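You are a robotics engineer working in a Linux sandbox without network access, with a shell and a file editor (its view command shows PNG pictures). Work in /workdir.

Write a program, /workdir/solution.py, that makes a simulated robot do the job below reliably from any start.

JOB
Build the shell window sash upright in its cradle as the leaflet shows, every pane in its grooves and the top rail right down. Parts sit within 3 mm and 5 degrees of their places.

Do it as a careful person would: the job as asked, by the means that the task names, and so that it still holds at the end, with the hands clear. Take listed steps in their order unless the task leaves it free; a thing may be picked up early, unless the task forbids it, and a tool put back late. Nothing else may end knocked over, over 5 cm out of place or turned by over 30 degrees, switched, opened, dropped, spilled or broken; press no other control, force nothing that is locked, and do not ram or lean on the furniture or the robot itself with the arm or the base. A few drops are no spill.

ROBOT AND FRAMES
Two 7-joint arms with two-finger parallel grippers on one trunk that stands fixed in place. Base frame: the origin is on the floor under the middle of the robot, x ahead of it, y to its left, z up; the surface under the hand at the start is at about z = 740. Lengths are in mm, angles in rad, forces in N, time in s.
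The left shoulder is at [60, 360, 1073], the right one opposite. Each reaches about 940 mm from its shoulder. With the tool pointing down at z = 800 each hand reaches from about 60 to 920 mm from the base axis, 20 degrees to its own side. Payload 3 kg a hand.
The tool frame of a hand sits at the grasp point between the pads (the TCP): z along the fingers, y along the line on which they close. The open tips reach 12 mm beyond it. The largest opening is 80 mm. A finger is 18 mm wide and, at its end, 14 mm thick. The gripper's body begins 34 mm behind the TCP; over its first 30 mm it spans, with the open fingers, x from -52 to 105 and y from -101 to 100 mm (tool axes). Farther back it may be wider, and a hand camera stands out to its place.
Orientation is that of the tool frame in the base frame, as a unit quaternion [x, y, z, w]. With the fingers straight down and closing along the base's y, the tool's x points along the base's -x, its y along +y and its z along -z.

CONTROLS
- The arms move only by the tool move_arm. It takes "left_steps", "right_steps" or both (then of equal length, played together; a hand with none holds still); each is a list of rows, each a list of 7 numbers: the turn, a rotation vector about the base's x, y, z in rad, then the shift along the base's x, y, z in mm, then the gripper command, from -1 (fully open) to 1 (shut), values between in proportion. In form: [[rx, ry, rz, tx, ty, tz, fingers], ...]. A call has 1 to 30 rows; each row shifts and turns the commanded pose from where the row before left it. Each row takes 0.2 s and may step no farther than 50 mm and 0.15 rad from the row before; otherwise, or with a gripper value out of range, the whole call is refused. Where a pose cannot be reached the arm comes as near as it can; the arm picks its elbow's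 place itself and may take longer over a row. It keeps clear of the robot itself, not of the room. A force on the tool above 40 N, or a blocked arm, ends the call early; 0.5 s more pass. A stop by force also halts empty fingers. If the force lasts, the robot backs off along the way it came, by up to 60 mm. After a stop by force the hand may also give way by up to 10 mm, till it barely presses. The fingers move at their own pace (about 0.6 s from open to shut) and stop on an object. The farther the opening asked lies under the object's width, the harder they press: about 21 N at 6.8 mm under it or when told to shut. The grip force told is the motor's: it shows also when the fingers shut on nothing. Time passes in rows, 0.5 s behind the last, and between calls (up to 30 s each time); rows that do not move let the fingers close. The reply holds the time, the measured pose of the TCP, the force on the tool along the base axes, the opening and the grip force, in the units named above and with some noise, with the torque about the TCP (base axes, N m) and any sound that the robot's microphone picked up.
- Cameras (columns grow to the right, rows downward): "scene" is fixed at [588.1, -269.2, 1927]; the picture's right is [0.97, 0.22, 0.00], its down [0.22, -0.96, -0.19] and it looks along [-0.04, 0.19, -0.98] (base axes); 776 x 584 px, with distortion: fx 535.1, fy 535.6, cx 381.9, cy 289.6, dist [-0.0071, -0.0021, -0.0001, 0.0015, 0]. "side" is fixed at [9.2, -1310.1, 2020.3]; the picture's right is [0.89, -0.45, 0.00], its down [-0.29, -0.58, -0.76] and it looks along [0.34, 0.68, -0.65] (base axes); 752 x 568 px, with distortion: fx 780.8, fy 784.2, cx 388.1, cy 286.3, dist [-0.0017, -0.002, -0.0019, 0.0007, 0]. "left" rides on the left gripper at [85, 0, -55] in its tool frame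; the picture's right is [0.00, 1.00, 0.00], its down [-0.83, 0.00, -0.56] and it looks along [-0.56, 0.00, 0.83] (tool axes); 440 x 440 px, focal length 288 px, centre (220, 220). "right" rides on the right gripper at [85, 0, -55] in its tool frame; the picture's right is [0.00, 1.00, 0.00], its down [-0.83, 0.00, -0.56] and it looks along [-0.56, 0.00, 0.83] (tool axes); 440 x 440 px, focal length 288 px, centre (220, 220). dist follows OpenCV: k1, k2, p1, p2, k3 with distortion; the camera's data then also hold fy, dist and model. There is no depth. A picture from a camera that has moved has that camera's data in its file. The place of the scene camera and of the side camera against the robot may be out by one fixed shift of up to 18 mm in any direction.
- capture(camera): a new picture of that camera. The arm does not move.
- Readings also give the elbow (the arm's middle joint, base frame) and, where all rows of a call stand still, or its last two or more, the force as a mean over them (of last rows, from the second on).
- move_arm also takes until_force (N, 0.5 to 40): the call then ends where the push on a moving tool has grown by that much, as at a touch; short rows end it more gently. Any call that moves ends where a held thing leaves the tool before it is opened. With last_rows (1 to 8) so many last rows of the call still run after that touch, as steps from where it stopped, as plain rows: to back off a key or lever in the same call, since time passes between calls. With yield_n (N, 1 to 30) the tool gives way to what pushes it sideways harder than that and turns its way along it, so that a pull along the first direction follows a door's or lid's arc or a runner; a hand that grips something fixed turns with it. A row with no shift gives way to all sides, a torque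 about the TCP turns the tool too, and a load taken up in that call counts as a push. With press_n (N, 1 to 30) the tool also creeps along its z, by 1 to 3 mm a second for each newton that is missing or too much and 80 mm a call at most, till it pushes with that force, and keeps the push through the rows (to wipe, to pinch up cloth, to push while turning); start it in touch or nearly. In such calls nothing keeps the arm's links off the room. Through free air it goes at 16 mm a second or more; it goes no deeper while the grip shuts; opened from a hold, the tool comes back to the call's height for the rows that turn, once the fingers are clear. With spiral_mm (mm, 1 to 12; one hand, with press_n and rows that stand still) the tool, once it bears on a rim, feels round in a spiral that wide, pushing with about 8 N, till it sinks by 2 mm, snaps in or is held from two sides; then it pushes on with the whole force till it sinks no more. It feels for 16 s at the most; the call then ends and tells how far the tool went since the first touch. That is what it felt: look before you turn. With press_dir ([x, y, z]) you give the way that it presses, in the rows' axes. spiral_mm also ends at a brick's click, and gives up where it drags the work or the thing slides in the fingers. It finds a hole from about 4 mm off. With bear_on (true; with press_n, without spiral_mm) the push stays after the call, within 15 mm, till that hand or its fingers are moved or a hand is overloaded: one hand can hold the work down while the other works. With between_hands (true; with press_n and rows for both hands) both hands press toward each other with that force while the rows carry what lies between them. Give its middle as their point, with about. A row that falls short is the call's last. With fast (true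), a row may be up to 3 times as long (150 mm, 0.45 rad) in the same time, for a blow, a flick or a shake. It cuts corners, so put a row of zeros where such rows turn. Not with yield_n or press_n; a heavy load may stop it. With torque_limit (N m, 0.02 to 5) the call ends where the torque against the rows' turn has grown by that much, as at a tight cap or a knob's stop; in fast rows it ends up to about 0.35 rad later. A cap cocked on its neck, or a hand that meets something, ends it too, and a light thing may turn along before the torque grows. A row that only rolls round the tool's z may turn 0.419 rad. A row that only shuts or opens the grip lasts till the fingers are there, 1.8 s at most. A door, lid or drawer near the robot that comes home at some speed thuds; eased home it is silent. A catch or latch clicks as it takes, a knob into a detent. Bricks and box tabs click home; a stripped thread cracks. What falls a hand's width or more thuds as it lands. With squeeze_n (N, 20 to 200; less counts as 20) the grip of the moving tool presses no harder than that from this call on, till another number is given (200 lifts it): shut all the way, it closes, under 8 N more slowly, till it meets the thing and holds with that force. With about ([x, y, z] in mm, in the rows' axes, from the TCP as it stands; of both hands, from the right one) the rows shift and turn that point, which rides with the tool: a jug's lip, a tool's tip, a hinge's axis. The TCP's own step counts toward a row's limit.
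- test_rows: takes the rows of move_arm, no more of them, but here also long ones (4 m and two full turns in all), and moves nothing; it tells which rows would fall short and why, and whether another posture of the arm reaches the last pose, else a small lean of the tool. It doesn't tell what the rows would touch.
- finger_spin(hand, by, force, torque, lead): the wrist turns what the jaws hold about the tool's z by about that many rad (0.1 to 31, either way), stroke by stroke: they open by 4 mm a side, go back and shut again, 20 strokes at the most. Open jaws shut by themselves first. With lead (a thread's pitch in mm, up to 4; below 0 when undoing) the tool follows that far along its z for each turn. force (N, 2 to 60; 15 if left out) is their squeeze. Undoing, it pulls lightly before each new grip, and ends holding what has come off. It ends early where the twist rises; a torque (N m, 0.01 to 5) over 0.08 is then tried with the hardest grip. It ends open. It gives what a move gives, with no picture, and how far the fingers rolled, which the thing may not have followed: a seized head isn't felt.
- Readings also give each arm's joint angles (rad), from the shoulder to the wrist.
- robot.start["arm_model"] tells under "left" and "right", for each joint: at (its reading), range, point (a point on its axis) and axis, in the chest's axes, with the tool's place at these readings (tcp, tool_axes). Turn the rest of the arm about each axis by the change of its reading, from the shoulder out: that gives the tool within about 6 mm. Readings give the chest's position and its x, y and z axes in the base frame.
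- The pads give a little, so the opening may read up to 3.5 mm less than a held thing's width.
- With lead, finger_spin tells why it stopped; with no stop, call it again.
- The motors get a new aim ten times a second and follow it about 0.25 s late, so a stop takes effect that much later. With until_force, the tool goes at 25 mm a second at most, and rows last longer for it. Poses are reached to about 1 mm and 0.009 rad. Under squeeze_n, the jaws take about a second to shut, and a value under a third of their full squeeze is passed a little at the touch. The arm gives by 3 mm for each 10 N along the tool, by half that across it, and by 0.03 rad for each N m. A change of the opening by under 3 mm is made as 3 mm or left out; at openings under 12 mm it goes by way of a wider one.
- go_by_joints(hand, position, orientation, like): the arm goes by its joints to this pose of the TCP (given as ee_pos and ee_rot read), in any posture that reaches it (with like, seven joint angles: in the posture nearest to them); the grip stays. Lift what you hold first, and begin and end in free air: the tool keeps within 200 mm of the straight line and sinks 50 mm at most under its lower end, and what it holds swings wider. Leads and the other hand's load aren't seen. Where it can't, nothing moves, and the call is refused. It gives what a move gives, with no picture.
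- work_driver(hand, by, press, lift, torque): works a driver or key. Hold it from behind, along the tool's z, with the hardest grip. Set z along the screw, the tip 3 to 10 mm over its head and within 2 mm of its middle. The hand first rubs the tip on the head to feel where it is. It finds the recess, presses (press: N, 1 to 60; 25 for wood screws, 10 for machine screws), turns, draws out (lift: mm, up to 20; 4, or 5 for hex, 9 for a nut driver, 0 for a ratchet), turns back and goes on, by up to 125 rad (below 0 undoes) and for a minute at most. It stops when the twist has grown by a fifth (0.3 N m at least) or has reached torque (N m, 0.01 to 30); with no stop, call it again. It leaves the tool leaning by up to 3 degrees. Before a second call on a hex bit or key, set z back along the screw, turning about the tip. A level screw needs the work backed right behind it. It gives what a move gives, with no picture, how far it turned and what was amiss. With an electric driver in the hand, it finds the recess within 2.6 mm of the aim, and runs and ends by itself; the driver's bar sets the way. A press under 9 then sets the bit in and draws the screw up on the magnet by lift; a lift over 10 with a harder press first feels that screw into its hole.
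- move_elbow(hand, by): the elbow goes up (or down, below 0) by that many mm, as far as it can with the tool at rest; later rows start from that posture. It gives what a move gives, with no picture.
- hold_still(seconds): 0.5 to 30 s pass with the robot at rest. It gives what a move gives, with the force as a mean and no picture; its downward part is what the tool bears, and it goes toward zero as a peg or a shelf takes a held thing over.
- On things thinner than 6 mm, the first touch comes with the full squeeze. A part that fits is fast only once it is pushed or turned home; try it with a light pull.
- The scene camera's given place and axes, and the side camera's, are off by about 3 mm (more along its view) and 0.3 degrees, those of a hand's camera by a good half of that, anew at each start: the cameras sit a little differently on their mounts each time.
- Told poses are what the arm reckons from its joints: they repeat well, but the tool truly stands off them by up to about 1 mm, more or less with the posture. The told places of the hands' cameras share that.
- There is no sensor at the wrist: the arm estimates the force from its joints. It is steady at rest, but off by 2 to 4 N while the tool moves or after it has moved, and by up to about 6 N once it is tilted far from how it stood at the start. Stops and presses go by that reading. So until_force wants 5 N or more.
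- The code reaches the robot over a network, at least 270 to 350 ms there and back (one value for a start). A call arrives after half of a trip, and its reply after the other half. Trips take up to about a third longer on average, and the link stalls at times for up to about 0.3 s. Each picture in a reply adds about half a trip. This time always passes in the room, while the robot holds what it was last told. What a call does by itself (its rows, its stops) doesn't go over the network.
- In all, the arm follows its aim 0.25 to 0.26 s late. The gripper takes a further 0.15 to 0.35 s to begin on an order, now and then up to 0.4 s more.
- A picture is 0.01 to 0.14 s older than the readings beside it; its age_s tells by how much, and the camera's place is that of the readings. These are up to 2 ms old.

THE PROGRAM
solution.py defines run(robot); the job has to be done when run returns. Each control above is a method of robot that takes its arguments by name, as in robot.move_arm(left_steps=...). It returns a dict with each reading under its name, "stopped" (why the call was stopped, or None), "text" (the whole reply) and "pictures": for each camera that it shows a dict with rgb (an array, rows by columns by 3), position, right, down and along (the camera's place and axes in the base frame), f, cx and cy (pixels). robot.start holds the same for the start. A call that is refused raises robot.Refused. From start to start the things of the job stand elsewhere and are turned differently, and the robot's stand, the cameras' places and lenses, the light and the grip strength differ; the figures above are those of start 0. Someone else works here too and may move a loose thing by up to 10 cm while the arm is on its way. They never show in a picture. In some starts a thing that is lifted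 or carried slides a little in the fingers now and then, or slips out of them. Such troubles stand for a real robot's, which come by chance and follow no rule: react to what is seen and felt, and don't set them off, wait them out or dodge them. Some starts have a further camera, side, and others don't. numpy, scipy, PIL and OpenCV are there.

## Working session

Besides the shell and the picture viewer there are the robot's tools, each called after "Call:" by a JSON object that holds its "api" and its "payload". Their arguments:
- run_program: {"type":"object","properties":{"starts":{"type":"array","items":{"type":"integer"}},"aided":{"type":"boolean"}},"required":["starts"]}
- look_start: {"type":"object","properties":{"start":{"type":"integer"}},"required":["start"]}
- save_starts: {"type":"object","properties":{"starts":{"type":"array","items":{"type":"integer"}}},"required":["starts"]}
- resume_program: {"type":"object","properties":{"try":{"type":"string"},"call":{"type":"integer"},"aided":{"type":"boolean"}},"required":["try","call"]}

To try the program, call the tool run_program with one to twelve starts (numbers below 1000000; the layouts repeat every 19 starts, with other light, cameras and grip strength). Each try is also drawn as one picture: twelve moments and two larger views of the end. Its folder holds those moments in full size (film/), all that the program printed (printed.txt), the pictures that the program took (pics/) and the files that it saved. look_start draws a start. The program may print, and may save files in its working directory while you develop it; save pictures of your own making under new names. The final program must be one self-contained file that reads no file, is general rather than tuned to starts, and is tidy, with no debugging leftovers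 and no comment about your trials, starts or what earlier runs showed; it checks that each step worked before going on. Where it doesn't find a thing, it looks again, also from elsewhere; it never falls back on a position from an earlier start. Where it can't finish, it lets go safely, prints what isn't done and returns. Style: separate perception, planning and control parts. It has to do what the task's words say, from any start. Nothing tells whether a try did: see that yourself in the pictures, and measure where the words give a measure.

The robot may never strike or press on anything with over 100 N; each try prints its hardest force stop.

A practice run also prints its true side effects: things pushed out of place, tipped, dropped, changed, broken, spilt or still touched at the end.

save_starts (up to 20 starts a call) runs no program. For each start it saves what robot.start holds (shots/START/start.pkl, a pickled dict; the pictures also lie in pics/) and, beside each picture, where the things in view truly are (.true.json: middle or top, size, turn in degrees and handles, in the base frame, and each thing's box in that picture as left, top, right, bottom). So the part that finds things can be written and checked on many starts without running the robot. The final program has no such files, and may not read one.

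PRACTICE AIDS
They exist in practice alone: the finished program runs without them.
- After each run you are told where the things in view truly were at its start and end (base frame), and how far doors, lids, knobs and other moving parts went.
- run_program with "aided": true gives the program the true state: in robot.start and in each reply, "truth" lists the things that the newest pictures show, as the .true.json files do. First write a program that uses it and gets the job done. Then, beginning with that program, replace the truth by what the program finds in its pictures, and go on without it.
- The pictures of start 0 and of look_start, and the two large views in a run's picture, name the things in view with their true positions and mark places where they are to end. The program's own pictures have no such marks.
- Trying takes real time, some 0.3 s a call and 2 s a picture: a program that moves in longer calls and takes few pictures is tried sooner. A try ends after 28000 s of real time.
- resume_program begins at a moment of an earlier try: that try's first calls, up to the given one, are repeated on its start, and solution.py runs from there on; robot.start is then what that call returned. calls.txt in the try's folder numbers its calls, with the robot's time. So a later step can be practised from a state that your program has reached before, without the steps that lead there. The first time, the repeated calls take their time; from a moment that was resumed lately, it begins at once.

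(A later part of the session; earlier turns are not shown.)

```bash
cd /workdir && cat src/42_job.py
```

```text
# =============================================================================
# Control: the job
# =============================================================================

class Builder:
    """Works through the leaflet's steps."""

    def __init__(self, robot):
        self.hands = Hands(robot)
        self.lookout = Lookout(self.hands)
        self.planner = Planner({hand.side: hand.arm for hand in self.hands})
        self.steps = leaflet_steps()
        self.standing_high = []

    @property
    def world(self):
        return self.hands.world

    # ---- loose parts ----

    def approach(self, way):
        """Brings the hand over the part and looks again.  Returns the tool pose at which to take it."""
        hand, part = self.hands[way.side], way.part
        if hand.drift > 0.6:
            self.hands.park(hand)
        hand.opening = way.opening
        self.hands.travel(hand, raised(way.take, LOOK_RISE), way.take)
        if not self.lookout.find_again(hand, part):
            raise Setback(f"a {part.kind} was not where it had been")
        return part.pose @ inverse(way.in_hand)

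    def take(self, way):
        hand, part = self.hands[way.side], way.part
        take = self.approach(way)
        hand.go(raised(take, 32))
        trouble = "the fingers met something on the way down"
        if hand.touch(take, 9) < 2.5:
            hand.set_fingers(0)
            trouble = None if hand.width > 0.35 and -3.6 < hand.width - way.width < 2 else "the fingers closed amiss"
        if trouble:
            hand.set_fingers(max(way.opening, min(hand.width + 10, 80)))
            hand.go(raised(take, LOOK_RISE))
            raise Setback(f"{trouble} at a {part.kind}")
        hand.part, hand.in_hand = part, way.in_hand
        self.world.loose.remove(part)

    def release(self, hand):
        hand.part = None
        hand.set_fingers(min(hand.width + 12, 80))
        hand.go(raised(hand.aim, 70), 35.0)

    def lay_down(self, way):
        hand = self.hands[way.side]
        self.hands.travel(hand, way.hover, way.put)
        hand.touch(raised(way.put, -0.5), 8)
        way.part.pose = Thing(way.part.kind, way.goal).flat
        self.world.loose.append(way.part)
        self.release(hand)

    def drag(self, way):
        hand = self.hands[way.side]
        touch = self.approach(way)
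        hand.set_fingers(0)
        hand.go(raised(touch, 15))
        hand.touch(raised(touch, -6), 7)
        pressed = moved_to(touch, z=hand.pose[2, 3] - 3)
        if abs(hand.pose[2, 3] - touch[2, 3]) < 5:
            hand.go(pressed)
            hand.follow(line(hand.aim, moved_to(way.put, z=pressed[2, 3]), 8.0))
            way.part.pose = shift(*(hand.pose - touch)[:2, 3]) @ way.part.pose
        hand.go(raised(hand.aim, LOOK_RISE))
        self.lookout.search(way.part.centre)

    # ---- building ----

    def build_in(self, way):
        hand, place, world = self.hands[way.side], way.place, self.world
        flip = inverse(world.goal(place)) @ way.goal
        self.hands.travel(hand, way.hover, way.put)
        for attempt in range(8):
            in_hand = self.lookout.locate_held(hand, place, attempt)
            if in_hand is None:
                continue
            seat = world.goal(place) @ flip @ inverse(in_hand)
            lift = self.planner.least_lift(way, seat, place.slide, world.room())
            if lift is None:
                raise Setback(f"the {place.name} lies badly in the hand")
            hand.feel([world.cradle.pose @ pose @ flip @ inverse(in_hand) for pose in place.path(lift, attempt)], 12)
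            if hand.pose[2, 3] - seat[2, 3] < place.slide + 1:
                way.part.pose = world.goal(place)
                world.built[place] = way.part
                self.release(hand)
                return self.seat(place, self.hands.other(hand))
            hand.go(moved_to(hand.aim, z=seat[2, 3] + place.rise), 10.0)
        raise Setback(f"the {place.name} did not go in")

    def seat(self, place, watcher):
        """Checks that a part is right down, and presses it if it is not.  Where no finger gets at it,
        the parts that follow push it down."""
        height = self.lookout.height(watcher, place)
        for _ in range(3):
            hand = height is not None and height >= place.play and self.press(place, height)
            if hand:
                height = self.lookout.height(self.hands.other(hand), place)
            else:
                break
        if height is None:
            del self.world.built[place]
            raise Setback(f"the {place.name} is not in its place")
        self.standing_high = [place] * int(height > place.play + 1)

    def press(self, place, height):
        """Presses a built part down with the shut fingertips.  Returns the hand that did it, if one could."""
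        part, hand = self.world.built[place], None
        for x in (114.0, -114.0, 38.0) if place.kind == "rail" else (0.0,):
            point = moved_to(self.world.cradle.pose @ shift(x) @ place.pose, z=part.top + height)[:3, 3]
            found = self.planner.pressing(self.world, part, point, height + 3)
            if found:
                hand, tool = self.hands[found[0]], found[1]
                hand.opening = 0.0
                self.hands.travel(hand, raised(tool, 80), raised(tool, -height))
                hand.go(raised(tool, 15))
                hand.touch(raised(tool, -height - 7), 7 if place.kind == "pane" else 20)
                hand.go(raised(tool, 80))
        return hand

    # ---- the order of things ----

    def attempt(self, way):
        """Makes one move of the job; if it goes wrong, frees the hand and finds out how things lie."""
        try:
            if way.drags:
                self.drag(way)
            else:
                self.take(way)
                (self.build_in if way.place else self.lay_down)(way)
        except Setback as setback:
            print(setback)
            self.planner.failed.append(way)
            self.recover(way, setback)

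    def recover(self, way, setback):
        hand, part = self.hands[way.side], way.part
        point = part.centre
        for attempt in range(4):
            if isinstance(setback, Slip):
                point = (point + hand.pose[:3, 3]) / 2
                self.world.loose += [part] * (part.kind == "pane")
            try:
                if hand.part and part.kind == "pane" and attempt < 2:
                    return self.build_in(way)
                if hand.part:
                    self.put_back(way)
                return self.lookout.search(point)
            except Setback as another:
                setback = another
                print(setback)
        raise Setback(f"the {part.kind} could not be dealt with")

    def put_back(self, way):
        """Lays a held part down where it came from, or else on a free spot."""
        world, way.in_hand = self.world, self.hands[way.side].in_hand
        for pose in itertools.chain([way.part.pose], itertools.islice(self.planner.free_spots(world, way.part), 60)):
            if self.planner.laying(way, pose, world.room()) < np.inf:
                return self.lay_down(way)
        raise Setback(f"there is no spot on which to put the {way.part.kind} down")

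    def fill(self, steps):
        """Fills the places of the first of the steps."""
        places, searches, views = steps[0], 0, []
        for _ in range(4 * len(places) + 10):
            empty = [place for place in places if place not in self.world.built]
            if not empty:
                return
            first = empty == places and places[0].kind in ("stile", "mullion")
            way = first and self.planner.clearing(self.world, steps) or self.planner.next_way(self.world, empty)
            if way:
                views = []
                self.attempt(way)
            elif searches < 2:
                searches += 1
                views += self.lookout.overview((FROM_ABOVE, ASLANT)[searches - 1])
                self.lookout.take_stock(views, searches == 2)
            else:
                raise Setback(f"no part can be brought to the place of the {empty[0].name}")
        raise Setback(f"there were too many setbacks at the {places[0].name}")

    def build(self):
        if self.world is None:
            self.lookout.survey()
        for index in range(len(self.steps)):
            self.fill(self.steps[index:])

    def withdraw(self):
        """Sets down what the hands still hold, and takes them away."""
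        for hand in sorted(self.hands, key=lambda one: one.part is None) * 2:
            try:
                if hand.part:
                    hand.touch(moved_to(hand.aim, z=TABLE), 8)
                    self.release(hand)
                self.hands.park(hand)
            except Setback as setback:
                print(setback)

    def undone(self):
        empty = [place for step in self.steps for place in step if not self.world or place not in self.world.built]
        return [place.name for place in self.standing_high + empty]


def run(robot):
    builder = Builder(robot)
    try:
        builder.build()
    except Setback as setback:
        print("Giving up:", setback)
    builder.withdraw()
    print("Not done: " + ", ".join(builder.undone()) if builder.undone() else "The sash is built.")
```

```bash
cd /workdir && cat src/00_head.py src/10_geometry.py
```

```text
"""Builds the shell window sash in its cradle.

The order is the leaflet's: bottom rail, stiles, mullions, lower panes, short
bars, upper panes, top rail.  Lengths are in mm, angles in rad, and a pose is
a 4 x 4 matrix.  The parts of the file:

  geometry    poses, and the shapes of the parts and of the hand
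  perception  finds things in pictures and fits their shapes to edges
  planning    arm kinematics, clearance, grips and paths
  control     moves the arms and works through the job, checking each step
"""
import functools
import itertools

import cv2
import numpy as np
from scipy.spatial import ConvexHull, cKDTree
from scipy.spatial.transform import Rotation


# =============================================================================
# Geometry
# =============================================================================

TABLE = 740.0
SIGNS = (-1, 1)
deg = np.radians
norm = np.linalg.norm


def shift(x=0.0, y=0.0, z=0.0):
    pose = np.eye(4)
    pose[:3, 3] = x, y, z
    return pose


def turn(x=0.0, y=0.0, z=0.0):
    """The pose that turns by this rotation vector."""
    pose = np.eye(4)
    pose[:3, :3] = cv2.Rodrigues(np.array([x, y, z], float))[0]
    return pose


def twist(six):
    return shift(*six[:3]) @ turn(*six[3:])


def inverse(pose):
    back = np.eye(4)
    back[:3, :3] = pose[:3, :3].T
    back[:3, 3] = -pose[:3, :3].T @ pose[:3, 3]
    return back


def apply(pose, points):
    return np.asarray(points, float) @ pose[:3, :3].T + pose[:3, 3]


def rotvec(matrix):
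    return cv2.Rodrigues(np.ascontiguousarray(matrix[:3, :3]))[0].ravel()


def difference(pose, other):
    """Shift and turn from one pose to the other, in the first one's axes."""
    step = inverse(pose) @ other
    return np.r_[step[:3, 3], rotvec(step)]


def heading(pose):
    return np.arctan2(pose[1, 0], pose[0, 0])


def wrap(angle):
    return (angle + np.pi) % (2 * np.pi) - np.pi


def roll_of(pose):
    return np.arctan2(pose[2, 1], pose[2, 2])


def spot_of(pose):
    """The level pose on the table under a pose."""
    return shift(*pose[:2, 3], TABLE) @ turn(z=heading(pose))


def moved_to(pose, x=None, y=None, z=None):
    pose = pose.copy()
    pose[:3, 3] = [old if new is None else new for old, new in zip(pose[:3, 3], (x, y, z))]
    return pose


def raised(pose, by):
    return shift(z=by) @ pose


DOWN = np.diag([-1.0, 1.0, -1.0, 1.0])
HALF_TURN = turn(z=np.pi)


def corners(xs, ys, zs):
    return np.array(list(itertools.product(xs, ys, zs)), float)


def box(x, y, z):
    return corners((-x, x), (-y, y), (-z, z))


def chain(points):
    return list(zip(points[:-1], points[1:]))


def ring(points):
    return chain(list(points) + [points[0]])


def rectangle(xs, ys, z):
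    return ring([(xs[0], ys[0], z), (xs[1], ys[0], z), (xs[1], ys[1], z), (xs[0], ys[1], z)])


def mirrored(things, axes):
    """The point lists together with their mirror images along the named axes."""
    things = [np.array(thing, float) for thing in things]
    for name in axes:
        flip = np.array([-1.0 if name == axis else 1.0 for axis in "xyz"])
        things += [thing * flip for thing in things]
    return things


def box_edges(xs, ys, zs):
    posts = [((x, y, zs[0]), (x, y, zs[1])) for x in xs for y in ys]
    return rectangle(xs, ys, zs[0]) + rectangle(xs, ys, zs[1]) + posts


class Shape:
    """A thing as convex solids (its bulk) and line segments (its visible edges)."""

    def __init__(self, solids, edges=(), spacing=1.2):
        self.solids = [np.array(solid, float) for solid in solids]
        self.planes = [np.unique(ConvexHull(solid).equations.round(6), axis=0) for solid in self.solids]
        self.corners = np.vstack(self.solids)
        self.low, self.high = self.corners.min(0), self.corners.max(0)
        points, tangents = [np.zeros((0, 3))], [np.zeros((0, 3))]
        for start, end in np.array(edges, float):
            length = norm(end - start)
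            count = max(1, int(length / spacing))
            points.append(start + np.outer((np.arange(count) + 0.5) / count, end - start))
            tangents.append(np.tile((end - start) / length, (count, 1)))
        self.points, self.tangents = np.vstack(points), np.vstack(tangents)

    @classmethod
    def joined(cls, members):
        """One shape made of several (shape, pose)."""
        whole = cls([apply(pose, solid) for shape, pose in members for solid in shape.solids])
        whole.points = np.vstack([apply(pose, shape.points) for shape, pose in members])
        whole.tangents = np.vstack([shape.tangents @ pose[:3, :3].T for shape, pose in members])
        return whole

    def skin(self):
        """Points spread over the surface, finer on a small thing than on a large one."""
        spacing = np.clip(np.sort(self.high - self.low)[1] / 20, 4.0, 12.0)
        points = []
        for solid in self.solids:
            for a, b, c in solid[ConvexHull(solid).simplices]:
                for u in np.linspace(0, 1, int(max(norm(b - a), norm(c - a)) / spacing * 1.5) + 2):
                    points.append(np.linspace(a + u * (b - a), a + u * (c - a), int(u * norm(c - b) / spacing * 1.5) + 2))
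        points = np.vstack([self.corners] + points)
        return points[np.unique(np.floor(points / spacing), axis=0, return_index=True)[1]]

    def laid(self, floor, roll):
        """The shape's pose when it is rolled about its x and set on a floor frame."""
        return floor @ shift(z=-apply(turn(x=roll), self.corners)[:, 2].min()) @ turn(x=roll)

    def distance(self, points):
        """About how far points, given in the shape's frame, lie outside it."""
        return np.min([(p[:, :3] @ points.T + p[:, 3:]).max(0) for p in self.planes], axis=0)

    def hides(self, eye, points):
        """Which of the points lie behind the shape as seen from the eye."""
        hidden = np.zeros(len(points), bool)
        rays = points - eye
        for planes in self.planes:
            height = planes[:, :3] @ eye + planes[:, 3] + 0.08
            slope = rays @ planes[:, :3].T
            slope[np.abs(slope) < 1e-9] = 1e-9
            meet = -height / slope
            enter = np.where(slope < 0, meet, 0).max(1)
            leave = np.where(slope > 0, meet, 1).min(1)
            hidden |= np.maximum(enter, 0) < np.minimum(leave, 1)
        return hidden


# A wooden part's frame: x along it, y across its grooves, z out of a grooved face.
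RAIL_HALF = (176.0, 13.0, 14.0)
UPRIGHT_HALF = 93.5
SHOULDER = 66.4
PANE_HALF = 33.0
SLOTS = (-157.0, -76.0, 0.0, 76.0, 157.0)


def rail_shape(mullion=76.0, stile=157.0, short=4.7, long=9.7, across=6.1, mouth=2.55):
    x, y, z = RAIL_HALF
    stops = [short, mullion - short, mullion + short, stile - long, stile + long, x]
    edges = [((0, y, z), (x, y, z)), ((x, y, 0), (x, y, z)), ((x, mouth, z), (x, y, z))]
    edges += [((a, mouth, z), (b, mouth, z)) for a, b in zip(stops[::2], stops[1::2])]
    edges += [((a, across, z), (b, across, z)) for a, b in zip([0] + stops[1:-1:2], stops[::2])]
    edges += [((a, mouth, z), (a, across, z)) for a in stops[:-1]]
    return Shape([box(x, y, z)], mirrored(edges, "xyz"), 1.5)


def upright_shape(y, z, tenon_z, grooves, tenon_y=6.05, taper=6.0, lead=2.4, groove=1.6, flare=3.7):
    neck, tip_y, tip_z = UPRIGHT_HALF - taper, tenon_y - lead, tenon_z - lead
    edges = chain([(0, y, z), (SHOULDER, y, z), (SHOULDER, y, 0)])
    edges += chain([(SHOULDER, tenon_y, tenon_z), (neck, tenon_y, tenon_z), (UPRIGHT_HALF, tip_y, tip_z)])
    edges += chain([(UPRIGHT_HALF, 0, tip_z), (UPRIGHT_HALF, tip_y, tip_z), (UPRIGHT_HALF, tip_y, 0)])
    grooved = chain([(0, groove, z), (SHOULDER - 7, groove, z), (SHOULDER, flare, z), (SHOULDER, y, z)])
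    plain = [((SHOULDER, 0, -z), (SHOULDER, y, -z))]
    faces = mirrored(grooved, "xyz") if grooves == 2 else mirrored(grooved + plain, "xy")
    core = np.vstack([box(neck, tenon_y, tenon_z), box(UPRIGHT_HALF, tip_y, tip_z)])
    return Shape([box(SHOULDER, y, z), core], mirrored(edges, "xyz") + faces)


def bar_shape(x=29.7, y=10.0, z=7.0, mouth=2.6):
    edges = chain([(0, y, z), (x, y, z), (x, y, 0)]) + chain([(0, mouth, z), (x, mouth, z), (x, y, z)])
    return Shape([box(x, y, z), box(32.6, 1.0, 3.5)], mirrored(edges, "xyz"), 0.9)


def pane_shape(half=PANE_HALF, y=0.0, clip=1.6):
    """A pane's frame: x and z along its edges, y out of its face.  Only from close by does it show two outlines."""
    outline = np.array([(0, y, half), (half - clip, y, half), (half, y, half - clip), (half, y, 0)])
    return Shape([np.vstack(mirrored([outline + (0, 0.05, 0)], "xyz"))], mirrored(chain(outline), "xyz" if y else "xz"))


def cradle_shape(x=198.5, y=42.5, floor=15.0, top=35.0, stop=176.6, cheek=115.4, gap=13.3, outer=30.0, lead=3.0):
    """The cradle's frame: on the table under its middle, x along it."""
    edges = chain([(0, y, floor), (x, y, floor), (x, 0, floor)]) + chain([(0, y, 0), (x, y, 0), (x, 0, 0)])
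    edges += [((x, y, 0), (x, y, floor))]
    edges += chain([(x, 0, top), (x, outer, top), (stop + lead, outer, top), (stop + lead, 0, top)])
    edges += rectangle((cheek, stop), (gap + lead, outer), top)
    edges += chain([(x, outer, top), (x, outer, floor), (cheek, outer, floor), (cheek, outer, top)])
    edges += chain([(cheek, outer, floor), (cheek, gap, floor), (cheek, gap, top - 5), (stop, gap, top - 5)])
    cheeks = np.vstack([corners((cheek, stop), (gap, outer), (floor, top - 5)),
                        corners((cheek, stop), (gap + lead, outer), (top,))])
    ends = np.vstack([corners((stop, x), (-outer, outer), (floor, top - 5)),
                      corners((stop + lead, x), (-outer, outer), (top,))])
    solids = [corners((-x, x), (-y, y), (0, floor))] + mirrored([cheeks], "xy") + mirrored([ends], "x")
    return Shape(solids, mirrored(edges, "xy"), 1.5)


def rack_shape(x=91.0, y=106.5, top=22.3):
    """The rack's frame: on the table under its middle, x along its slots."""
    spans = (-x, x), (-y, y), (0, top)
    return Shape([corners(*spans)], box_edges(*spans), 2.0)


def leaflet_shape(y=210.0, foot=195.0, lean=149.0, low=9.0, top=268.0):
    """The leaflet's frame: on the table under the middle of its lower edge, x away from the robot."""
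    board = [(0, -y, low), (0, y, low), (lean, y, top), (lean, -y, top)]
    solids = [np.vstack([board, np.add(board, (4, 0, -2))]), corners((0, foot), (-y, y), (0, 4))]
    return Shape(solids, ring(board), 4.0)


SHAPES = {
    "rail": rail_shape(),
    "stile": upright_shape(13.0, 13.0, 9.7, grooves=1),
    "mullion": upright_shape(10.0, 8.0, 4.7, grooves=2),
    "bar": bar_shape(),
    "pane": pane_shape(),
    "cradle": cradle_shape(),
    "rack": rack_shape(),
    "leaflet": leaflet_shape(),
    "margin": Shape([corners((-900, -600), (-380, 330), (0, 50))]),
}
PANE_CLOSE_UP = pane_shape(32.8, 0.6)
RACK_SLOTS = [shift(x, y, 6.0 + PANE_HALF) for x in (-44, 44) for y in (-84, -28, 28, 84)]


class Thing:
    """A part or a fixture, where it is believed to be."""

    def __init__(self, kind, pose):
        self.kind, self.shape, self.pose = kind, SHAPES[kind], pose

    @property
    def centre(self):
        return self.pose[:3, 3]

    @property
    def top(self):
        return apply(self.pose, self.shape.corners)[:, 2].max()

    @property
    def floor(self):
        """The frame that a lying part rests on: under its middle, x along it, y level."""
        frame = moved_to(spot_of(self.pose) @ turn(y=-np.arcsin(self.pose[2, 0])), *self.centre)
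        return frame @ shift(z=apply(inverse(frame) @ self.pose, self.shape.corners)[:, 2].min())

    @property
    def flat(self):
        """The nearest pose in which the part lies flat on the table."""
        return self.shape.laid(spot_of(self.pose), np.round(roll_of(self.pose) / deg(90)) * deg(90))

    @property
    def lies_flat(self):
        return np.abs(apply(self.pose, self.shape.corners) - apply(self.flat, self.shape.corners)).max() < 2.5

    @property
    def on_its_side(self):
        return abs(self.flat[2, 2]) < 0.5


def screens_of(things, but=None):
    return [(thing.shape, thing.pose) for thing in things if thing is not but]


def finger_solids(opening):
    """Both fingers in the tool frame, a little oversized."""
    inner = opening / 2
    tip = np.vstack([corners((-9.5, 9.5), (inner, inner + 14), (-5.5, 10)), corners((-7.5, 7.5), (inner, inner + 14), (12.2,))])
    stem = np.vstack([corners((-10, 10), (inner + 6, inner + 14), (-5,)),
                      corners((-11, 11), (inner + 12, inner + 27), (-16, -36))])
    root = corners((-11, 11), (inner, inner + 27), (-21, -36))
    return mirrored([tip, stem, root], "y")


@functools.lru_cache(maxsize=None)
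def fingers_shape(opening):
    return Shape(finger_solids(opening))


@functools.lru_cache(maxsize=None)
def hand_shape(opening):
    """The gripper with its fingers, its camera and the wrist behind it, in the tool frame."""
    body = np.vstack([corners((-22, 22), (-101, 101), (-34,)), corners((-33, 33), (-103, 103), (-90, -100))])
    plug = corners((-53, -27), (-17, 17), (-76, -37))
    camera = [(x, y, z) for x, z in ((73, -61), (97, -45), (113, -66), (88, -81)) for y in (-15, 15)]
    bracket = [(x, y, z) for x, z in ((85, -64), (90, -78), (30, -97), (30, -84)) for y in (-12, 12)]
    flange = corners((-35, 35), (-92, 102), (-100, -152))
    housing = [(54 * np.cos(a), 54 * np.sin(a), z) for a in np.arange(8) * np.pi / 4 + np.pi / 8 for z in (-100, -292)]
    return Shape(finger_solids(opening) + [body, plug, camera, bracket, flange, housing])
```

```bash
cd /workdir && cat src/31_plan.py
```

```text
# =============================================================================
# Planning: the job, and ways to take a part and to put it somewhere
# =============================================================================

LOOK_RISE = 75.0
FLIPS = [np.diag([x, y, x * y, 1.0]) for x in SIGNS for y in SIGNS]


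class Place:
    """A part's place in the cradle's frame, the level at which it enters, and how far it may slide down unheld."""

    def __init__(self, name, kind, pose, mouth, slide):
        self.name, self.kind, self.pose, self.slide = name, kind, pose, slide
        outline = apply(pose, SHAPES[kind].corners)
        self.entry = mouth - outline[:, 2].min()
        self.rise = self.entry + 14.0 + 0.05 * np.ptp(outline[:, 0])
        self.play = 5.0 if kind == "pane" else 1.8
        self.flips = [flip for flip in FLIPS if kind != "stile" or flip[2, 2] > 0]

    def path(self, lift, attempt):
        """The part's poses on its way in, in the cradle's frame; each attempt aims a little differently."""
        along, across = ((0, 0), (0, 0), (1.2, 0), (-1.2, 0), (0, 1.5), (0, -1.5), (2.4, 0), (-2.4, 0))[attempt % 8]
        stations = [(0, self.rise - 4, 0), (0, lift or -1.5, 0)]
        if self.kind == "bar":
            # A bar has no lead-in: one end dips past its shoulder and nudges that upright, then the other follows.
            side, level = SIGNS[(attempt + 1) % 2], SHOULDER + SHAPES["bar"].high[2]
            dipped, nudged = (-0.7 * side, level - 1.5, 8 * side), (1.7 * side, level - 1.5, 8 * side)
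            stations = [(dipped[0], self.rise - 4, 8 * side), dipped, dipped, nudged, nudged,
                        (nudged[0], level - 8, 3 * side), (0, max(level - 12, lift), 0), (0, lift, 0)]
        centre = self.pose[:3, 3] + (along, across, 0)
        return [moved_to(turn(y=deg(dip)) @ self.pose, *(centre + (x, 0, z))) for x, z, dip in stations]


def leaflet_steps():
    cheeks, rail_top = 35.0, 43.0
    middle = rail_top + SHOULDER
    tips = middle + UPRIGHT_HALF
    openings = list(enumerate((114.0, 38.0, -38.0, -114.0), 1))

    def standing(x):
        """An upright's pose, with a groove toward the middle."""
        return shift(x, 0, middle) @ turn(y=-np.pi / 2 if x > 0 else np.pi / 2)

    return [
        [Place("bottom rail", "rail", shift(z=rail_top - RAIL_HALF[2]), cheeks, 4.0)],
        [Place(f"stile {k}", "stile", standing(x), rail_top, 12.0) for k, x in ((1, 157.0), (2, -157.0))],
        [Place(f"mullion {k}", "mullion", standing(x), rail_top, 14.0) for k, x in ((1, 76.0), (2, 0.0), (3, -76.0))],
        [Place(f"lower pane {k}", "pane", shift(x, 0, middle - 36.7), tips, 80.0) for k, x in openings],
        [Place(f"short bar {k}", "bar", shift(x, 0, middle), tips, 65.0) for k, x in openings],
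        [Place(f"upper pane {k}", "pane", shift(x, 0, middle + 36.7), tips, 24.0) for k, x in openings],
        [Place("top rail", "rail", shift(z=middle + SHOULDER + RAIL_HALF[2]), tips, 12.0)],
    ]


class World:
    """The fixtures, the loose parts, and the parts built in by their places."""

    def __init__(self, fixtures, loose=(), built=()):
        self.fixtures, self.loose, self.built = fixtures, list(loose), dict(built)
        self.cradle, self.rack = fixtures["cradle"], fixtures["rack"]
        self.wall = fixtures["leaflet"].centre[0] + 205
        self.lane = self.cradle.centre[0] - 150

    def things(self, but=()):
        return [thing for thing in [*self.fixtures.values(), *self.loose, *self.built.values()] if thing not in but]

    def goal(self, place):
        return self.cradle.pose @ place.pose

    def on_bench(self, part):
        """Whether a part lies well within the part of the table that is this job's."""
        low = apply(part.pose, part.shape.corners).min(0) - self.cradle.centre
        return low[0] > -280 and low[1] > -560

    @property
    def panes(self):
        return [part for part in self.loose if part.kind == "pane"]

    @property
    def slots(self):
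        """The places in the rack that hold a pane."""
        return [inverse(self.rack.pose) @ pane.pose for pane in self.panes]

    def move_rack(self, pose):
        step = spot_of(pose) @ inverse(self.rack.pose)
        for thing in [self.rack] + self.panes:
            thing.pose = step @ thing.pose

    def later(self, places, loose):
        """The world once these places are filled as well, with these parts still loose."""
        return World(self.fixtures, loose, {**self.built, **{place: Thing(place.kind, self.goal(place)) for place in places}})

    def changed(self, part, *others):
        """The world without this loose part, and with the others."""
        return World(self.fixtures, [thing for thing in self.loose if thing is not part] + list(others), self.built)

    def room(self, but=()):
        return Room(self.things(but), self.wall)


def grips(part, aside):
    """(cost, tool pose) of the grips on a part: those for building it in, or any for setting it aside."""
    floor = part.floor
    top = apply(inverse(floor) @ part.pose, part.shape.corners)[:, 2].max()
    tilts = [(abs(tilt) / 5, tilt) for tilt in (0, 10, -10, 20, -20, 30, -30, 40, -40)]
    if part.kind == "pane":
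        options = [(cost, 0, top - 6, tilt, 0) for cost, tilt in tilts[:7]]
    elif part.kind == "rail":
        options = [(cost + abs(x) / 8 + extra, x, top - depth, tilt, 0) for cost, tilt in tilts[:7]
                   for x in (0, 20, -20, 38, -38) for extra, depth in ((0, 11), (4, -3))]
    elif part.kind == "bar":
        options = [(cost + 4 * across, 0, 0, tilt, across) for cost, tilt in tilts for across in (0, 1)] if aside else [(0, 0, 0, 0, 0)]
    elif aside:
        options = [(cost + abs(x) / 20, x, top - 10, tilt, 0) for cost, tilt in tilts for x in (0, 30, -30, 55, -55)]
    else:
        options = [(abs(tilt - 45) / 3 + abs(x - 59) / 4, x, 0, tilt, 0) for tilt in (33, 39, 45, 48) for x in (55, 59, 63)]
    for (cost, x, height, tilt, across), end in itertools.product(options, (0, np.pi)):
        tool = turn(z=end + across * np.pi / 2) @ tool_pose((x, 0, 0), 0, deg(tilt))
        lowest = apply(tool, hand_shape(40).corners)[:, 2].min()
        yield cost, floor @ raised(tool, max(height, 2.2 - lowest))


def touches(point):
    """(cost, tool pose) of the ways to set the shut fingertips down on a point."""
    tilts = [0] + [sign * tilt for tilt in (15, 25, 35, 45, 62) for sign in SIGNS]
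    for tilt, roll, yaw in itertools.product(tilts, (0, 12, -12, 22, -22), range(0, 360, 15)):
        tool = tool_pose((0, 0, 0), deg(yaw), deg(tilt)) @ turn(x=deg(roll))
        tips = apply(tool, fingers_shape(0).corners)
        lowest = tips[tips[:, 2] < tips[:, 2].min() + 0.5].mean(0)
        yield (abs(tilt) + 1.5 * abs(roll)) / 10, shift(*(point - lowest)) @ tool


class Way:
    """How a hand takes a part, and where it lets go of it."""

    def __init__(self, part, side, take):
        self.part, self.side, self.take = part, side, take
        self.in_hand = inverse(take) @ part.pose
        self.width = np.ptp(apply(self.in_hand, part.shape.corners)[:, 1])
        self.opening = self.place = self.goal = self.hover = self.put = None
        self.cost = self.lift = 0.0
        self.drags = False


class Planner:
    """Chooses hands, grips and free spots."""

    def __init__(self, arms):
        self.arms = arms
        self.failed = []

    def doubt(self, way):
        """The cost of a way for being like those that went wrong."""
        misses = [difference(way.take, other.take) for other in self.failed if other.side == way.side]
        return 5.0 * sum(norm(miss[:3]) < 15 and norm(miss[3:]) < 0.15 for miss in misses)

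    def strain(self, side, poses, room):
        """The cost of bringing an arm to these poses: infinite where it can't get there."""
        arm, cost = self.arms[side], 0.0
        for pose in poses:
            joints = arm.posture(pose)
            if joints is None or room.arm_gap(arm.balls(joints)) < 12:
                return np.inf
            cost = max(cost, 12 * (0.3 - arm.slack(joints)) + max(0.0, 1.2 - joints[3]))
        return cost

    @staticmethod
    def crowding(gap):
        return np.inf if gap < 3 else 1.5 * max(0.0, 7 - gap)

    def taking(self, way, room):
        """The cost of taking the part this way; sets the opening."""
        cost = self.strain(way.side, [way.take, raised(way.take, LOOK_RISE)], room)
        if cost == np.inf:
            return cost
        options = []
        for extra, spare in ((0, 26), (2, 14)):
            opening = round(min(way.width + spare, 80))
            gap = min(room.gap(hand_shape(opening), raised(way.take, by)) for by in (0, 15, 35, 55, LOOK_RISE))
            options.append((extra + self.crowding(gap), opening))
        extra, way.opening = min(options)
        return cost + extra

    @staticmethod
    def least_lift(way, tool, slide, room):
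        """How far above this tool pose the hand has to let go, to stay clear; None if that is more than the slide."""
        hand = hand_shape(round(min(way.width + 12, 80)))
        return next((by for by in np.arange(max(0.0, slide - 34), slide + 1, 2) if room.gap(hand, raised(tool, by)) >= 3), None)

    def putting(self, way, goals, rise, slide, room):
        """The cost of bringing the part to the best of the goals; sets where the hand lets go."""
        best, hand = np.inf, hand_shape(round(min(way.width + 12, 80)))
        for goal in goals:
            tool = goal @ inverse(way.in_hand)
            if tool[2, 2] > -0.5 or self.arms[way.side].posture(raised(tool, rise)) is None:
                continue
            lift = self.least_lift(way, tool, slide, room)
            if lift is None:
                continue
            put = raised(tool, lift)
            cost = self.strain(way.side, [put, raised(tool, rise), raised(put, 70)], room) + lift / 4
            cost += self.crowding(min(room.gap(hand, raised(put, by)) for by in (8 if lift else 0, 15, 30, 50)))
            cost += 0.5 * abs(wrap(yaw_of(put) - yaw_of(way.take)))
            if cost < best:
                best, way.goal, way.hover, way.put, way.lift = cost, goal, raised(tool, rise), put, lift
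        return best

    def laying(self, way, pose, room):
        """The cost of laying the part down at the pose, either way round.  A bar that was on its side can't be
        turned all the way; it is set on its edge, and sinks flat."""
        if way.part.kind == "bar" and way.part.on_its_side:
            goals = [way.part.shape.laid(spot_of(pose), sign * deg(28)) @ flip for sign in SIGNS for flip in FLIPS]
            return self.putting(way, goals, 45.0, 8.0, room)
        return self.putting(way, [pose, spot_of(pose) @ HALF_TURN @ inverse(spot_of(pose)) @ pose], 45.0, 0.0, room)

    def passable(self, way):
        """Whether the joints let the arm go from its rest to the part, and on with it."""
        arm = self.arms[way.side]
        joints = arm.passage(arm.posture(arm.rest), arm.rest, raised(way.take, LOOK_RISE), way.take)
        return joints is not None and (way.put is None or arm.passage(joints, way.take, way.hover, way.put) is not None)

    def best_way(self, world, parts, aside, putting):
        """The cheapest way to take one of the parts and put it as putting(way, room) says; None if there is none."""
        room, best = world.room(), None
        rooms = {part: world.room([part]) for part in parts}
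        options = sorted(((cost, part, take) for part in parts for cost, take in grips(part, aside)), key=lambda one: one[0])
        for (cost, part, take), side in itertools.product(options, SIDES):
            if best and cost >= best.cost - best.lift / 4 - 1.5:
                break
            way = Way(part, side, take)
            way.cost = cost + self.doubt(way) + self.taking(way, room)
            if way.cost < (best.cost if best else np.inf):
                way.cost += putting(way, rooms[part])
                best = way if way.cost < (best.cost if best else np.inf) and self.passable(way) else best
        return best

    def into(self, world, parts, place):
        """A way to build one of the parts in at the place."""
        goals = [world.goal(place) @ flip for flip in place.flips]
        way = self.best_way(world, parts, False, lambda one, room: self.putting(one, goals, place.rise, place.slide - 2, room))
        if way:
            way.place = place
        return way

    def off_table(self, world, part):
        """A way to take the part at all."""
        return self.best_way(world, [part], True, lambda way, room: 0.0)

    @staticmethod
    def free_spots(world, part):
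        """Poses on the bare table, in front of the sash and to its right, at which the part could lie."""
        x, y = world.cradle.centre[:2]
        wish = {"rail": (x - 175, y), "bar": (x - 140, y)}.get(part.kind, (min(x - 70, 530), y - 350))
        resting = part.shape.laid(np.eye(4), 0 if part.kind == "bar" else roll_of(part.flat))
        room, spots = world.room([part]), []
        for dx, dy, angle in itertools.product(range(-245, 150, 35), range(-490, 300, 35), (90, 0, 45, 135)):
            pose = shift(x + dx, y + dy, TABLE) @ turn(z=deg(angle)) @ resting
            if world.on_bench(Thing(part.kind, pose)):
                spots.append((norm(pose[:2, 3] - wish) + 25 * (angle != 90) + 60 * ((dx + dy) % 2), len(spots), pose))
        return (pose for _, _, pose in sorted(spots) if room.gap(part.shape, pose, table=False) > 32)

    def aside(self, world, part, suits):
        """A way to lay the part on a free spot that suits(part as it would lie there)."""
        if self.off_table(world, part) is None:
            return None
        for pose in itertools.islice(self.free_spots(world, part), 240):
            if suits(Thing(part.kind, pose)):
                way = self.best_way(world, [part], True, lambda one, room: self.laying(one, pose, room))
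                if way:
                    return way
        return None

    def drag(self, world, part):
        """A way to slide the part, under the shut fingertips, to where it can be taken."""
        room, hand, half = world.room([part]), hand_shape(0), part.shape.high[0]
        offsets = (0, -0.3 * half, 0.3 * half, -0.6 * half, 0.6 * half) if half > 50 else (0, -14, 14)
        options = [(cost + 3 * abs(x) / half, tool) for x in offsets
                   for cost, tool in touches(2 * part.centre - apply(part.floor, (-x, 0, 0)))]
        starts = (
            (side, tool) for (_, tool), side in itertools.product(sorted(options, key=lambda one: one[0]), SIDES)
            if all(room.gap(hand, raised(tool, by)) >= 6 for by in (0, 30, LOOK_RISE))
            and self.strain(side, [raised(tool, -4), raised(tool, LOOK_RISE)], room) < 3.5)
        starts = list(itertools.islice(starts, 12))
        least = min(room.gap(part.shape, part.pose, table=False) - 1, 6.0)
        for length, angle in itertools.product((40, 70, 100, 135), deg([180, 200, 160, 225, 135, 250, 110, 270, 90])):
            steps = [shift(by * np.cos(angle), by * np.sin(angle)) for by in np.linspace(0, length, length // 12 + 1)[1:]]
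            moved = Thing(part.kind, steps[-1] @ part.pose)
            if starts and world.on_bench(moved) and all(room.gap(part.shape, s @ part.pose, table=False) > least for s in steps):
                after = self.off_table(world.changed(part, moved), moved)
                for side, tool in starts if after and after.cost < 9 else ():
                    poses = [step @ tool for step in steps] + [raised(steps[-1] @ tool, LOOK_RISE)]
                    if all(room.gap(hand, pose) >= 5 for pose in poses) and self.strain(side, poses, room) < 4:
                        way = Way(part, side, tool)
                        way.drags, way.opening, way.goal, way.hover, way.put = True, 30, moved.pose, poses[-1], poses[-2]
                        if self.passable(way) and not self.doubt(way):
                            return way
        return None

    def handy(self, world, part, place):
        """A way to lay the part where it can be taken easily for the place."""
        def suits(moved):
            way = self.into(world.changed(part, moved), [moved], place)
            return way is not None and self.taking(way, world.changed(part, moved).room()) < 2.5
        return self.aside(world, part, suits)

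    def freeing(self, world, part):
        """A move toward getting at a part that can't be taken: it is dragged out, or a neighbour makes way."""
        way = self.drag(world, part)
        others = [other for other in world.loose if other is not part and other.kind != "pane"]
        for other in sorted(others, key=lambda one: norm(one.centre - part.centre))[:4]:
            if way is None and (self.off_table(world.changed(other), part) or self.drag(world.changed(other), part)):
                way = self.aside(world, other, lambda moved: norm(moved.centre - part.centre) > 220)
        return way

    def next_way(self, world, places):
        """The next move of a step: a part into a place, else a part to a handy spot, else one that frees a part."""
        parts = sorted((part for part in world.loose if part.kind == places[0].kind), key=lambda part: part.centre[0])
        ways = itertools.chain(
            (self.into(world, parts, place) for place in places),
            (self.handy(world, part, places[0]) for part in parts if part.kind != "pane"),
            (self.freeing(world, part) for part in parts if part.kind != "pane" and not self.off_table(world, part)))
        return next(filter(None, ways), None)

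    def clearing(self, world, steps):
        """A move, if one is needed, that gets a part away from where the sash would shut it in."""
        for index, places in reversed(list(enumerate(steps))):
            kinds = {step[0].kind for step in steps[index:]}
            standing = [place for step in steps[:index] for place in step] + places[:-1]
            for part in world.loose:
                if part.kind == places[0].kind != "pane":
                    others = [thing for thing in world.loose if thing.kind in kinds - {part.kind}]
                    later = self.off_table(world.later(standing, others + [part]), part)
                    if later is None or later.cost > 9:
                        def suits(moved):
                            way = self.off_table(world.later(standing, others + [moved]), moved)
                            return way is not None and way.cost < 1.5
                        way = self.aside(world, part, suits)
                        if way is None and later is None and not self.off_table(world, part):
                            way = self.freeing(world, part)
                        if way:
                            return way
        return None

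    def pressing(self, world, part, point, depth):
        """A side and a tool pose with which the shut fingertips can push a point of a built part down; None if there is none."""
        room = world.room([part])
        for (_, tool), side in itertools.product(sorted(touches(point), key=lambda one: one[0]), SIDES[::1 if point[1] > 0 else -1]):
            poses = [raised(tool, by) for by in np.arange(-depth, 90, 10)]
            if all(room.gap(hand_shape(0), pose) >= 4 for pose in poses) and self.strain(side, poses[::3], room) < 2:
                return side, tool
        return None


def viewpoint(target, distance, yaw, slope):
    """The tool pose whose camera looks at the target, along the yaw and by the slope off the vertical."""
    camera = tool_pose((0, 0, 0), yaw, np.arctan2(0.5607, 0.828) - slope) @ CAMERA_IN_TOOL
    camera[:3, 3] = target - distance * camera[:3, 2]
    return camera @ inverse(CAMERA_IN_TOOL)
```

```bash
cd /workdir && cat src/40_hand.py src/41_eyes.py
```

```text
# =============================================================================
# Control: the hands
# =============================================================================

class Setback(Exception):
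    """A move or a check did not work out."""


class Slip(Setback):
    """A part left the hand."""


class Hand:
    """Moves one hand, and knows what it holds."""

    def __init__(self, robot, side, readings):
        self.robot, self.side, self.readings = robot, side, readings
        self.arm = Arm(robot.start, side)
        self.mount = camera_mount(robot.start["pictures"][side], self.width)
        self.aim, self.opening = self.pose, 80.0
        self.part = self.in_hand = None

    @property
    def pose(self):
        pose = shift(*self.readings[self.side + "_ee_pos"])
        pose[:3, :3] = Rotation.from_quat(self.readings[self.side + "_ee_rot"]).as_matrix()
        return pose

    @property
    def joints(self):
        return np.array(self.readings[self.side + "_joint angles"])

    @property
    def width(self):
        return self.readings[self.side + "_grip_width"]

    @property
    def parked(self):
        return norm((self.pose - self.arm.rest)[:3, 3]) < 10

    @property
    def drift(self):
        """How far the arm has strayed from its elbow-up posture."""
        joints = self.arm.posture(self.pose)
        return 0.0 if joints is None else np.abs(joints - self.joints).max()

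    def bodies(self):
        """The hand and its load as (shape, pose in the tool frame)."""
        hand = [(hand_shape(round(max(self.width, self.opening))), np.eye(4))]
        return hand + ([(self.part.shape, self.in_hand)] if self.part else [])

    def look(self):
        picture = self.robot.capture(camera=self.side)["pictures"][self.side]
        return View(picture, self.mount, self.width)

    def row_to(self, pose):
        """The row that brings the aim to the pose, in the figures that the robot takes."""
        spin, step = rotvec(pose @ inverse(self.aim)).round(4), (pose - self.aim)[:3, 3].round(1)
        self.aim = moved_to(turn(*spin) @ self.aim, *(self.aim[:3, 3] + step))
        return spin.tolist() + step.tolist() + [1 - self.opening / 40]

    def follow(self, poses, **options):
        """Runs through the poses.  Returns why it ended early, or None."""
        for first in range(0, len(poses), 30):
            rows = [self.row_to(pose) for pose in poses[first:first + 30]]
            try:
                reply = self.robot.move_arm(**{self.side + "_steps": rows}, **options)
            except self.robot.Refused as refusal:
                self.aim = self.pose
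                raise Setback(f"a move was refused: {refusal}") from None
            self.readings.update(reply)
            trouble = reply["stopped"] or ("out of reach" if "out of reach" in reply["text"] else None)
            trust = 1.0 if trouble else 0.0 if options else 0.25
            self.aim = self.aim @ twist(trust * difference(self.aim, self.pose))
            if self.part and self.width < (0.3 if self.part.kind == "pane" else 8.0):
                kind, self.part = self.part.kind, None
                raise Slip(f"the {kind} slipped out of the {self.side} hand")
            if trouble:
                return trouble
        return None

    def move(self, poses):
        trouble = self.follow(poses)
        if trouble:
            raise Setback(f"the {self.side} arm was stopped: {trouble}")

    def go(self, pose, step=20.0):
        self.move(line(self.aim, pose, step))

    def feel(self, poses, force):
        """Goes slowly through the poses, but stops at a touch.  Returns how far short of the last it is."""
        self.follow([pose for a, b in chain([self.aim] + poses) for pose in line(a, b, 5.0, 0.03)], until_force=force)
        return norm((self.pose - poses[-1])[:3, 3])

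    def touch(self, pose, force):
        """Feels its way to one pose.  The force is only estimated, so a touch counts when it is felt twice in one place."""
        short = np.inf
        for _ in range(6):
            before, short = short, self.feel([pose], force)
            if min(short, before - short) < 2:
                break
        return short

    def set_fingers(self, opening):
        self.opening = opening
        self.follow([self.aim])

    def straighten(self):
        """Brings the elbow back up."""
        pose = self.pose
        try:
            self.readings.update(self.robot.go_by_joints(
                hand=self.side, position=pose[:3, 3].tolist(), like=self.arm.posture(pose).tolist(),
                orientation=Rotation.from_matrix(pose[:3, :3]).as_quat().tolist()))
        except self.robot.Refused:
            self.readings.update(self.robot.move_elbow(hand=self.side, by=300))
        self.aim = self.pose


class Hands:
    """Takes the two hands about, clear of the things and of each other."""

    def __init__(self, robot):
        readings = dict(robot.start)
        self.both = {side: Hand(robot, side, readings) for side in SIDES}
        self.world = None

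    def __getitem__(self, side):
        return self.both[side]

    def __iter__(self):
        return iter(self.both.values())

    def other(self, hand):
        return self.both[other_side(hand.side)]

    def room(self, hand, things=True):
        other = self.other(hand)
        return Room(self.world.things() if self.world and things else [], self.world.wall if self.world else 1000.0,
                    other.pose, other.arm.balls(other.joints))

    def route(self, hand, *stops):
        lane = self.world.lane if self.world else 450.0
        return find_route(hand.arm, hand.joints, hand.aim, stops, self.room(hand), hand.bodies(), lane)

    def travel(self, hand, *stops):
        """Goes to the first stop, fit to go on to the others.  The other hand makes way where it is near or
        no route is clear; failing that, this one starts from its rest."""
        room = self.room(hand, things=False)
        postures = [joints for joints in map(hand.arm.posture, stops) if joints is not None]
        gaps = [room.gap(hand_shape(80), pose, table=False) for pose in stops]
        if min(gaps + [room.arm_gap(hand.arm.balls(joints)) - 20 for joints in postures]) < 30:
            self.park(self.other(hand))
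        poses = self.route(hand, *stops)
        for one in (self.other(hand), hand, self.other(hand)):
            if poses is None and self.park(one):
                poses = self.route(hand, *stops)
        if poses is None:
            raise Setback(f"no clear route for the {hand.side} hand")
        hand.move(poses)

    def park(self, hand):
        """Brings a hand to its rest, elbow up.  Tells whether there was a route."""
        poses = [] if hand.parked else self.route(hand, hand.arm.rest)
        if poses is None:
            return False
        hand.move(poses)
        if hand.drift > 0.25:
            hand.straighten()
        return True

    def look(self, hand):
        view, other = hand.look(), self.other(hand)
        view.screens.append((hand_shape(round(other.width)), other.pose))
        return view

    def look_at(self, hand, target, stances):
        """A picture of the target from the first (distance, yaw, slope) that the hand can get to, or None."""
        room, tries = self.room(hand), 0
        hand.opening = 80.0
        for distance, yaw, slope in stances:
            pose = viewpoint(np.array(target, float), distance, deg(yaw), deg(slope))
            joints = hand.arm.posture(pose)
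            if hand.arm.slack(joints) > 0.1 and room.gap(hand_shape(80), pose) > 30 and room.arm_gap(hand.arm.balls(joints)) > 30:
                poses, tries = self.route(hand, pose), tries + 1
                if poses:
                    hand.move(poses)
                    return self.look(hand)
                if tries == 3:
                    self.park(hand)
                if tries == 8:
                    break
        return None


# =============================================================================
# Control: looking
# =============================================================================

STOCK = ["rail"] * 2 + ["stile"] * 2 + ["mullion"] * 3 + ["bar"] * 4
OVERVIEW = {"right": [(480, -60), (790, -60), (790, -460), (480, -460)], "left": [(480, 330), (790, 330)]}
FROM_ABOVE = [(450, 0, 10), (450, 0, 20), (450, 0, 30)]
ASLANT = [(distance, yaw, slope) for distance in (430, 500) for slope in (25, 35) for yaw in (40, -40, 20, -20)]
FROM_THE_FRONT = sorted(itertools.product((320, 350, 390, 440), (0, 8, 15, 22, 30, 42, 55), (70, 63, 77, 55)),
                        key=lambda stance: (stance[0] - 320) / 60 + stance[1] / 12 + abs(stance[2] - 70) / 14)


class Lookout:
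    """Takes the pictures that keep the belief about the world true."""

    def __init__(self, hands):
        self.hands = hands

    @property
    def world(self):
        return self.hands.world

    def overview(self, stances):
        views = []
        for side, targets in OVERVIEW.items():
            hand = self.hands[side]
            self.hands.park(self.hands.other(hand))
            views += [self.hands.look_at(hand, (x, y, TABLE), stances) for x, y in targets]
        return [view for view in views if view]

    def survey(self):
        """Finds the fixtures and the parts."""
        views = []
        for stances in (FROM_ABOVE, ASLANT):
            views += self.overview(stances)
            fixtures = find_fixtures(views)
            if len(fixtures) == 3:
                fixtures["margin"] = Thing("margin", fixtures["cradle"].pose)
                panes = [Thing("pane", fixtures["rack"].pose @ slot) for slot in RACK_SLOTS]
                self.hands.world = World(fixtures, panes)
                self.take_stock(views, stances is ASLANT)
                if not self.missing():
                    return
        if self.world is None:
            raise Setback("the cradle, the rack or the leaflet was not found")

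    def missing(self):
        """The kinds of the wooden parts whose whereabouts are unknown."""
        kinds = list(STOCK)
        for part in self.world.things() + [hand.part for hand in self.hands if hand.part]:
            if part.kind in kinds:
                kinds.remove(part.kind)
        return kinds

    def find_again(self, hand, part):
        """Looks at a loose part from the hand that is over it.  Tells whether it is there."""
        world, views = self.world, [self.hands.look(hand)]
        if part.kind == "pane":
            fit = fit_rack(world.rack.pose, world.slots, PANE_CLOSE_UP, views, (), 7)
            if fit.clarity > CLEAR_RACK:
                world.move_rack(fit.pose)
            return fit.clarity > CLEAR_RACK
        fit = refit(part, views, screens_of(world.things(), part), 2.5)
        if fit.good(0.6):
            part.pose = fit.pose
        else:
            world.loose.remove(part)
        return fit.good(0.6)

    def check_rack(self, views):
        """Looks for the rack if the views show that it is not where it was."""
        world = self.world
        others = world.things([world.rack] + world.panes)
        fit = fit_rack(world.rack.pose, world.slots, SHAPES["pane"], views, screens_of(others), 0)
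        if fit.count > 100 and fit.clarity < CLEAR_RACK + 0.1:
            fit = max(fit, find_rack(views, world.slots, others, heading(world.rack.pose)), key=lambda one: one.clarity)
        if fit.count > 100 and fit.clarity > CLEAR_RACK:
            world.move_rack(fit.pose)

    def take_stock(self, views, heaped=False):
        """Strikes off the wooden parts that are not where they were, and looks for all that are missing:
        on the table and, if they may be heaped, on top of other things."""
        world = self.world
        if world.panes:
            self.check_rack(views)
        for part in [part for part in world.loose if part.kind != "pane"]:
            fit = refit(part, views, screens_of(world.things(), part), 2.5)
            if fit.good(0.6, 30):
                part.pose = fit.pose
            elif fit.count >= 30:
                world.loose.remove(part)
        for level in (17, 32, 48) if heaped else (17,):
            found = find_wood(views, self.missing(), world.things(), level) if self.missing() else {}
            world.loose += found
            for part, support in found.items():
                if (support < 0.75 or not part.lies_flat or part.on_its_side) and not self.inspect(part):
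                    world.loose.remove(part)

    def inspect(self, part):
        """Looks from close by at a find that is faint or lies oddly.  Tells whether that bears it out."""
        sideways = part.kind == "stile" and part.on_its_side
        yaws = np.degrees(sorted(wrap(heading(part.pose) + deg([90, -90, 60, -60, 120, -120, 30, -30])), key=abs))
        stances = list(itertools.product((260, 340), yaws, (45, 35) if sideways else (20, 35)))
        screens = screens_of(self.world.things(), part)
        for hand in sorted(self.hands, key=lambda one: -OUTWARD[one.side] * part.centre[1]):
            self.hands.park(self.hands.other(hand))
            view = self.hands.look_at(hand, part.centre, stances)
            fit = refit(part, [view] if view else [], screens, 2.5)
            if fit.good(0.75):
                part.pose = fit.pose
                pose = turned_to_groove(part, view, screens) if sideways else fit.pose
                if pose is not None:
                    part.pose = pose
                    return True
        return False

    def search(self, point):
        """Looks round a point, and then everywhere, till no wooden part is missing."""
        hand = self.hands["left" if point[1] > 0 else "right"]
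        self.hands.park(self.hands.other(hand))
        views = [self.hands.look_at(hand, (*point[:2], TABLE), [(400, 0, 10)] + FROM_ABOVE + ASLANT)]
        views = [view for view in views if view]
        self.take_stock(views)
        for stances in (FROM_ABOVE, ASLANT):
            if self.missing():
                views += self.overview(stances)
                self.take_stock(views, stances is ASLANT)

    def align(self, view):
        """Sets a view right against what stands of the sash.  Tells whether that worked."""
        world = self.world
        members = [(part.shape, place.pose) for place, part in world.built.items() if part.kind != "pane"]
        screens = [part for part in world.built.values() if part.kind == "pane"] + [world.cradle] * bool(members)
        screens = screens_of(screens) + [(hand.part.shape, hand.pose @ hand.in_hand) for hand in self.hands if hand.part]
        return align_view(view, Shape.joined(members or [(world.cradle.shape, np.eye(4))]), world.cradle.pose, screens)

    def watch(self, hand, place, skip=0):
        """A picture of a place from the front."""
        target = self.world.goal(place)[:3, 3] + (0, 0, 0.5 * place.rise - 30 * (place.kind in ("stile", "mullion")))
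        stances = [(distance, -OUTWARD[hand.side] * yaw, slope) for distance, yaw, slope in FROM_THE_FRONT if yaw >= skip]
        view = self.hands.look_at(hand, target, stances)
        if view:
            self.align(view)
        return view

    def locate_held(self, hand, place, attempt):
        """Where the held part is against the sash, as a pose in the tool frame."""
        outside = self.watch(self.hands.other(hand), place, 22 * (attempt % 3 == 2))
        own = self.hands.look(hand)
        aligned = self.align(own)
        views = [outside] if outside else []
        if hand.part.kind != "pane" and (aligned or not views):
            views.append(own)
        if not views:
            return hand.in_hand
        fit = fit_held(hand.part, own.tool @ hand.in_hand, own.tool, views, screens_of(self.world.things()))
        if not fit.good(0.55, 20):
            return None
        if fit.good(0.75, 20):
            hand.in_hand = inverse(own.tool) @ fit.pose
        return inverse(hand.pose) @ fit.pose

    def height(self, hand, place):
        """How far a built part stands above its place; None if the hand's camera can't find it there."""
        heights = []
        for skip in (None, 22, 0):
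            view = self.hands.look(hand) if skip is None else self.watch(hand, place, skip)
            if view and (skip is not None or self.align(view)):
                height = height_above(self.world.built[place], place.entry + 4, view, self.world.things())
                heights += [] if height is None else [height]
            if len(heights) == 2 or min(heights, default=np.inf) < place.play:
                break
        return min(heights, default=None)
```

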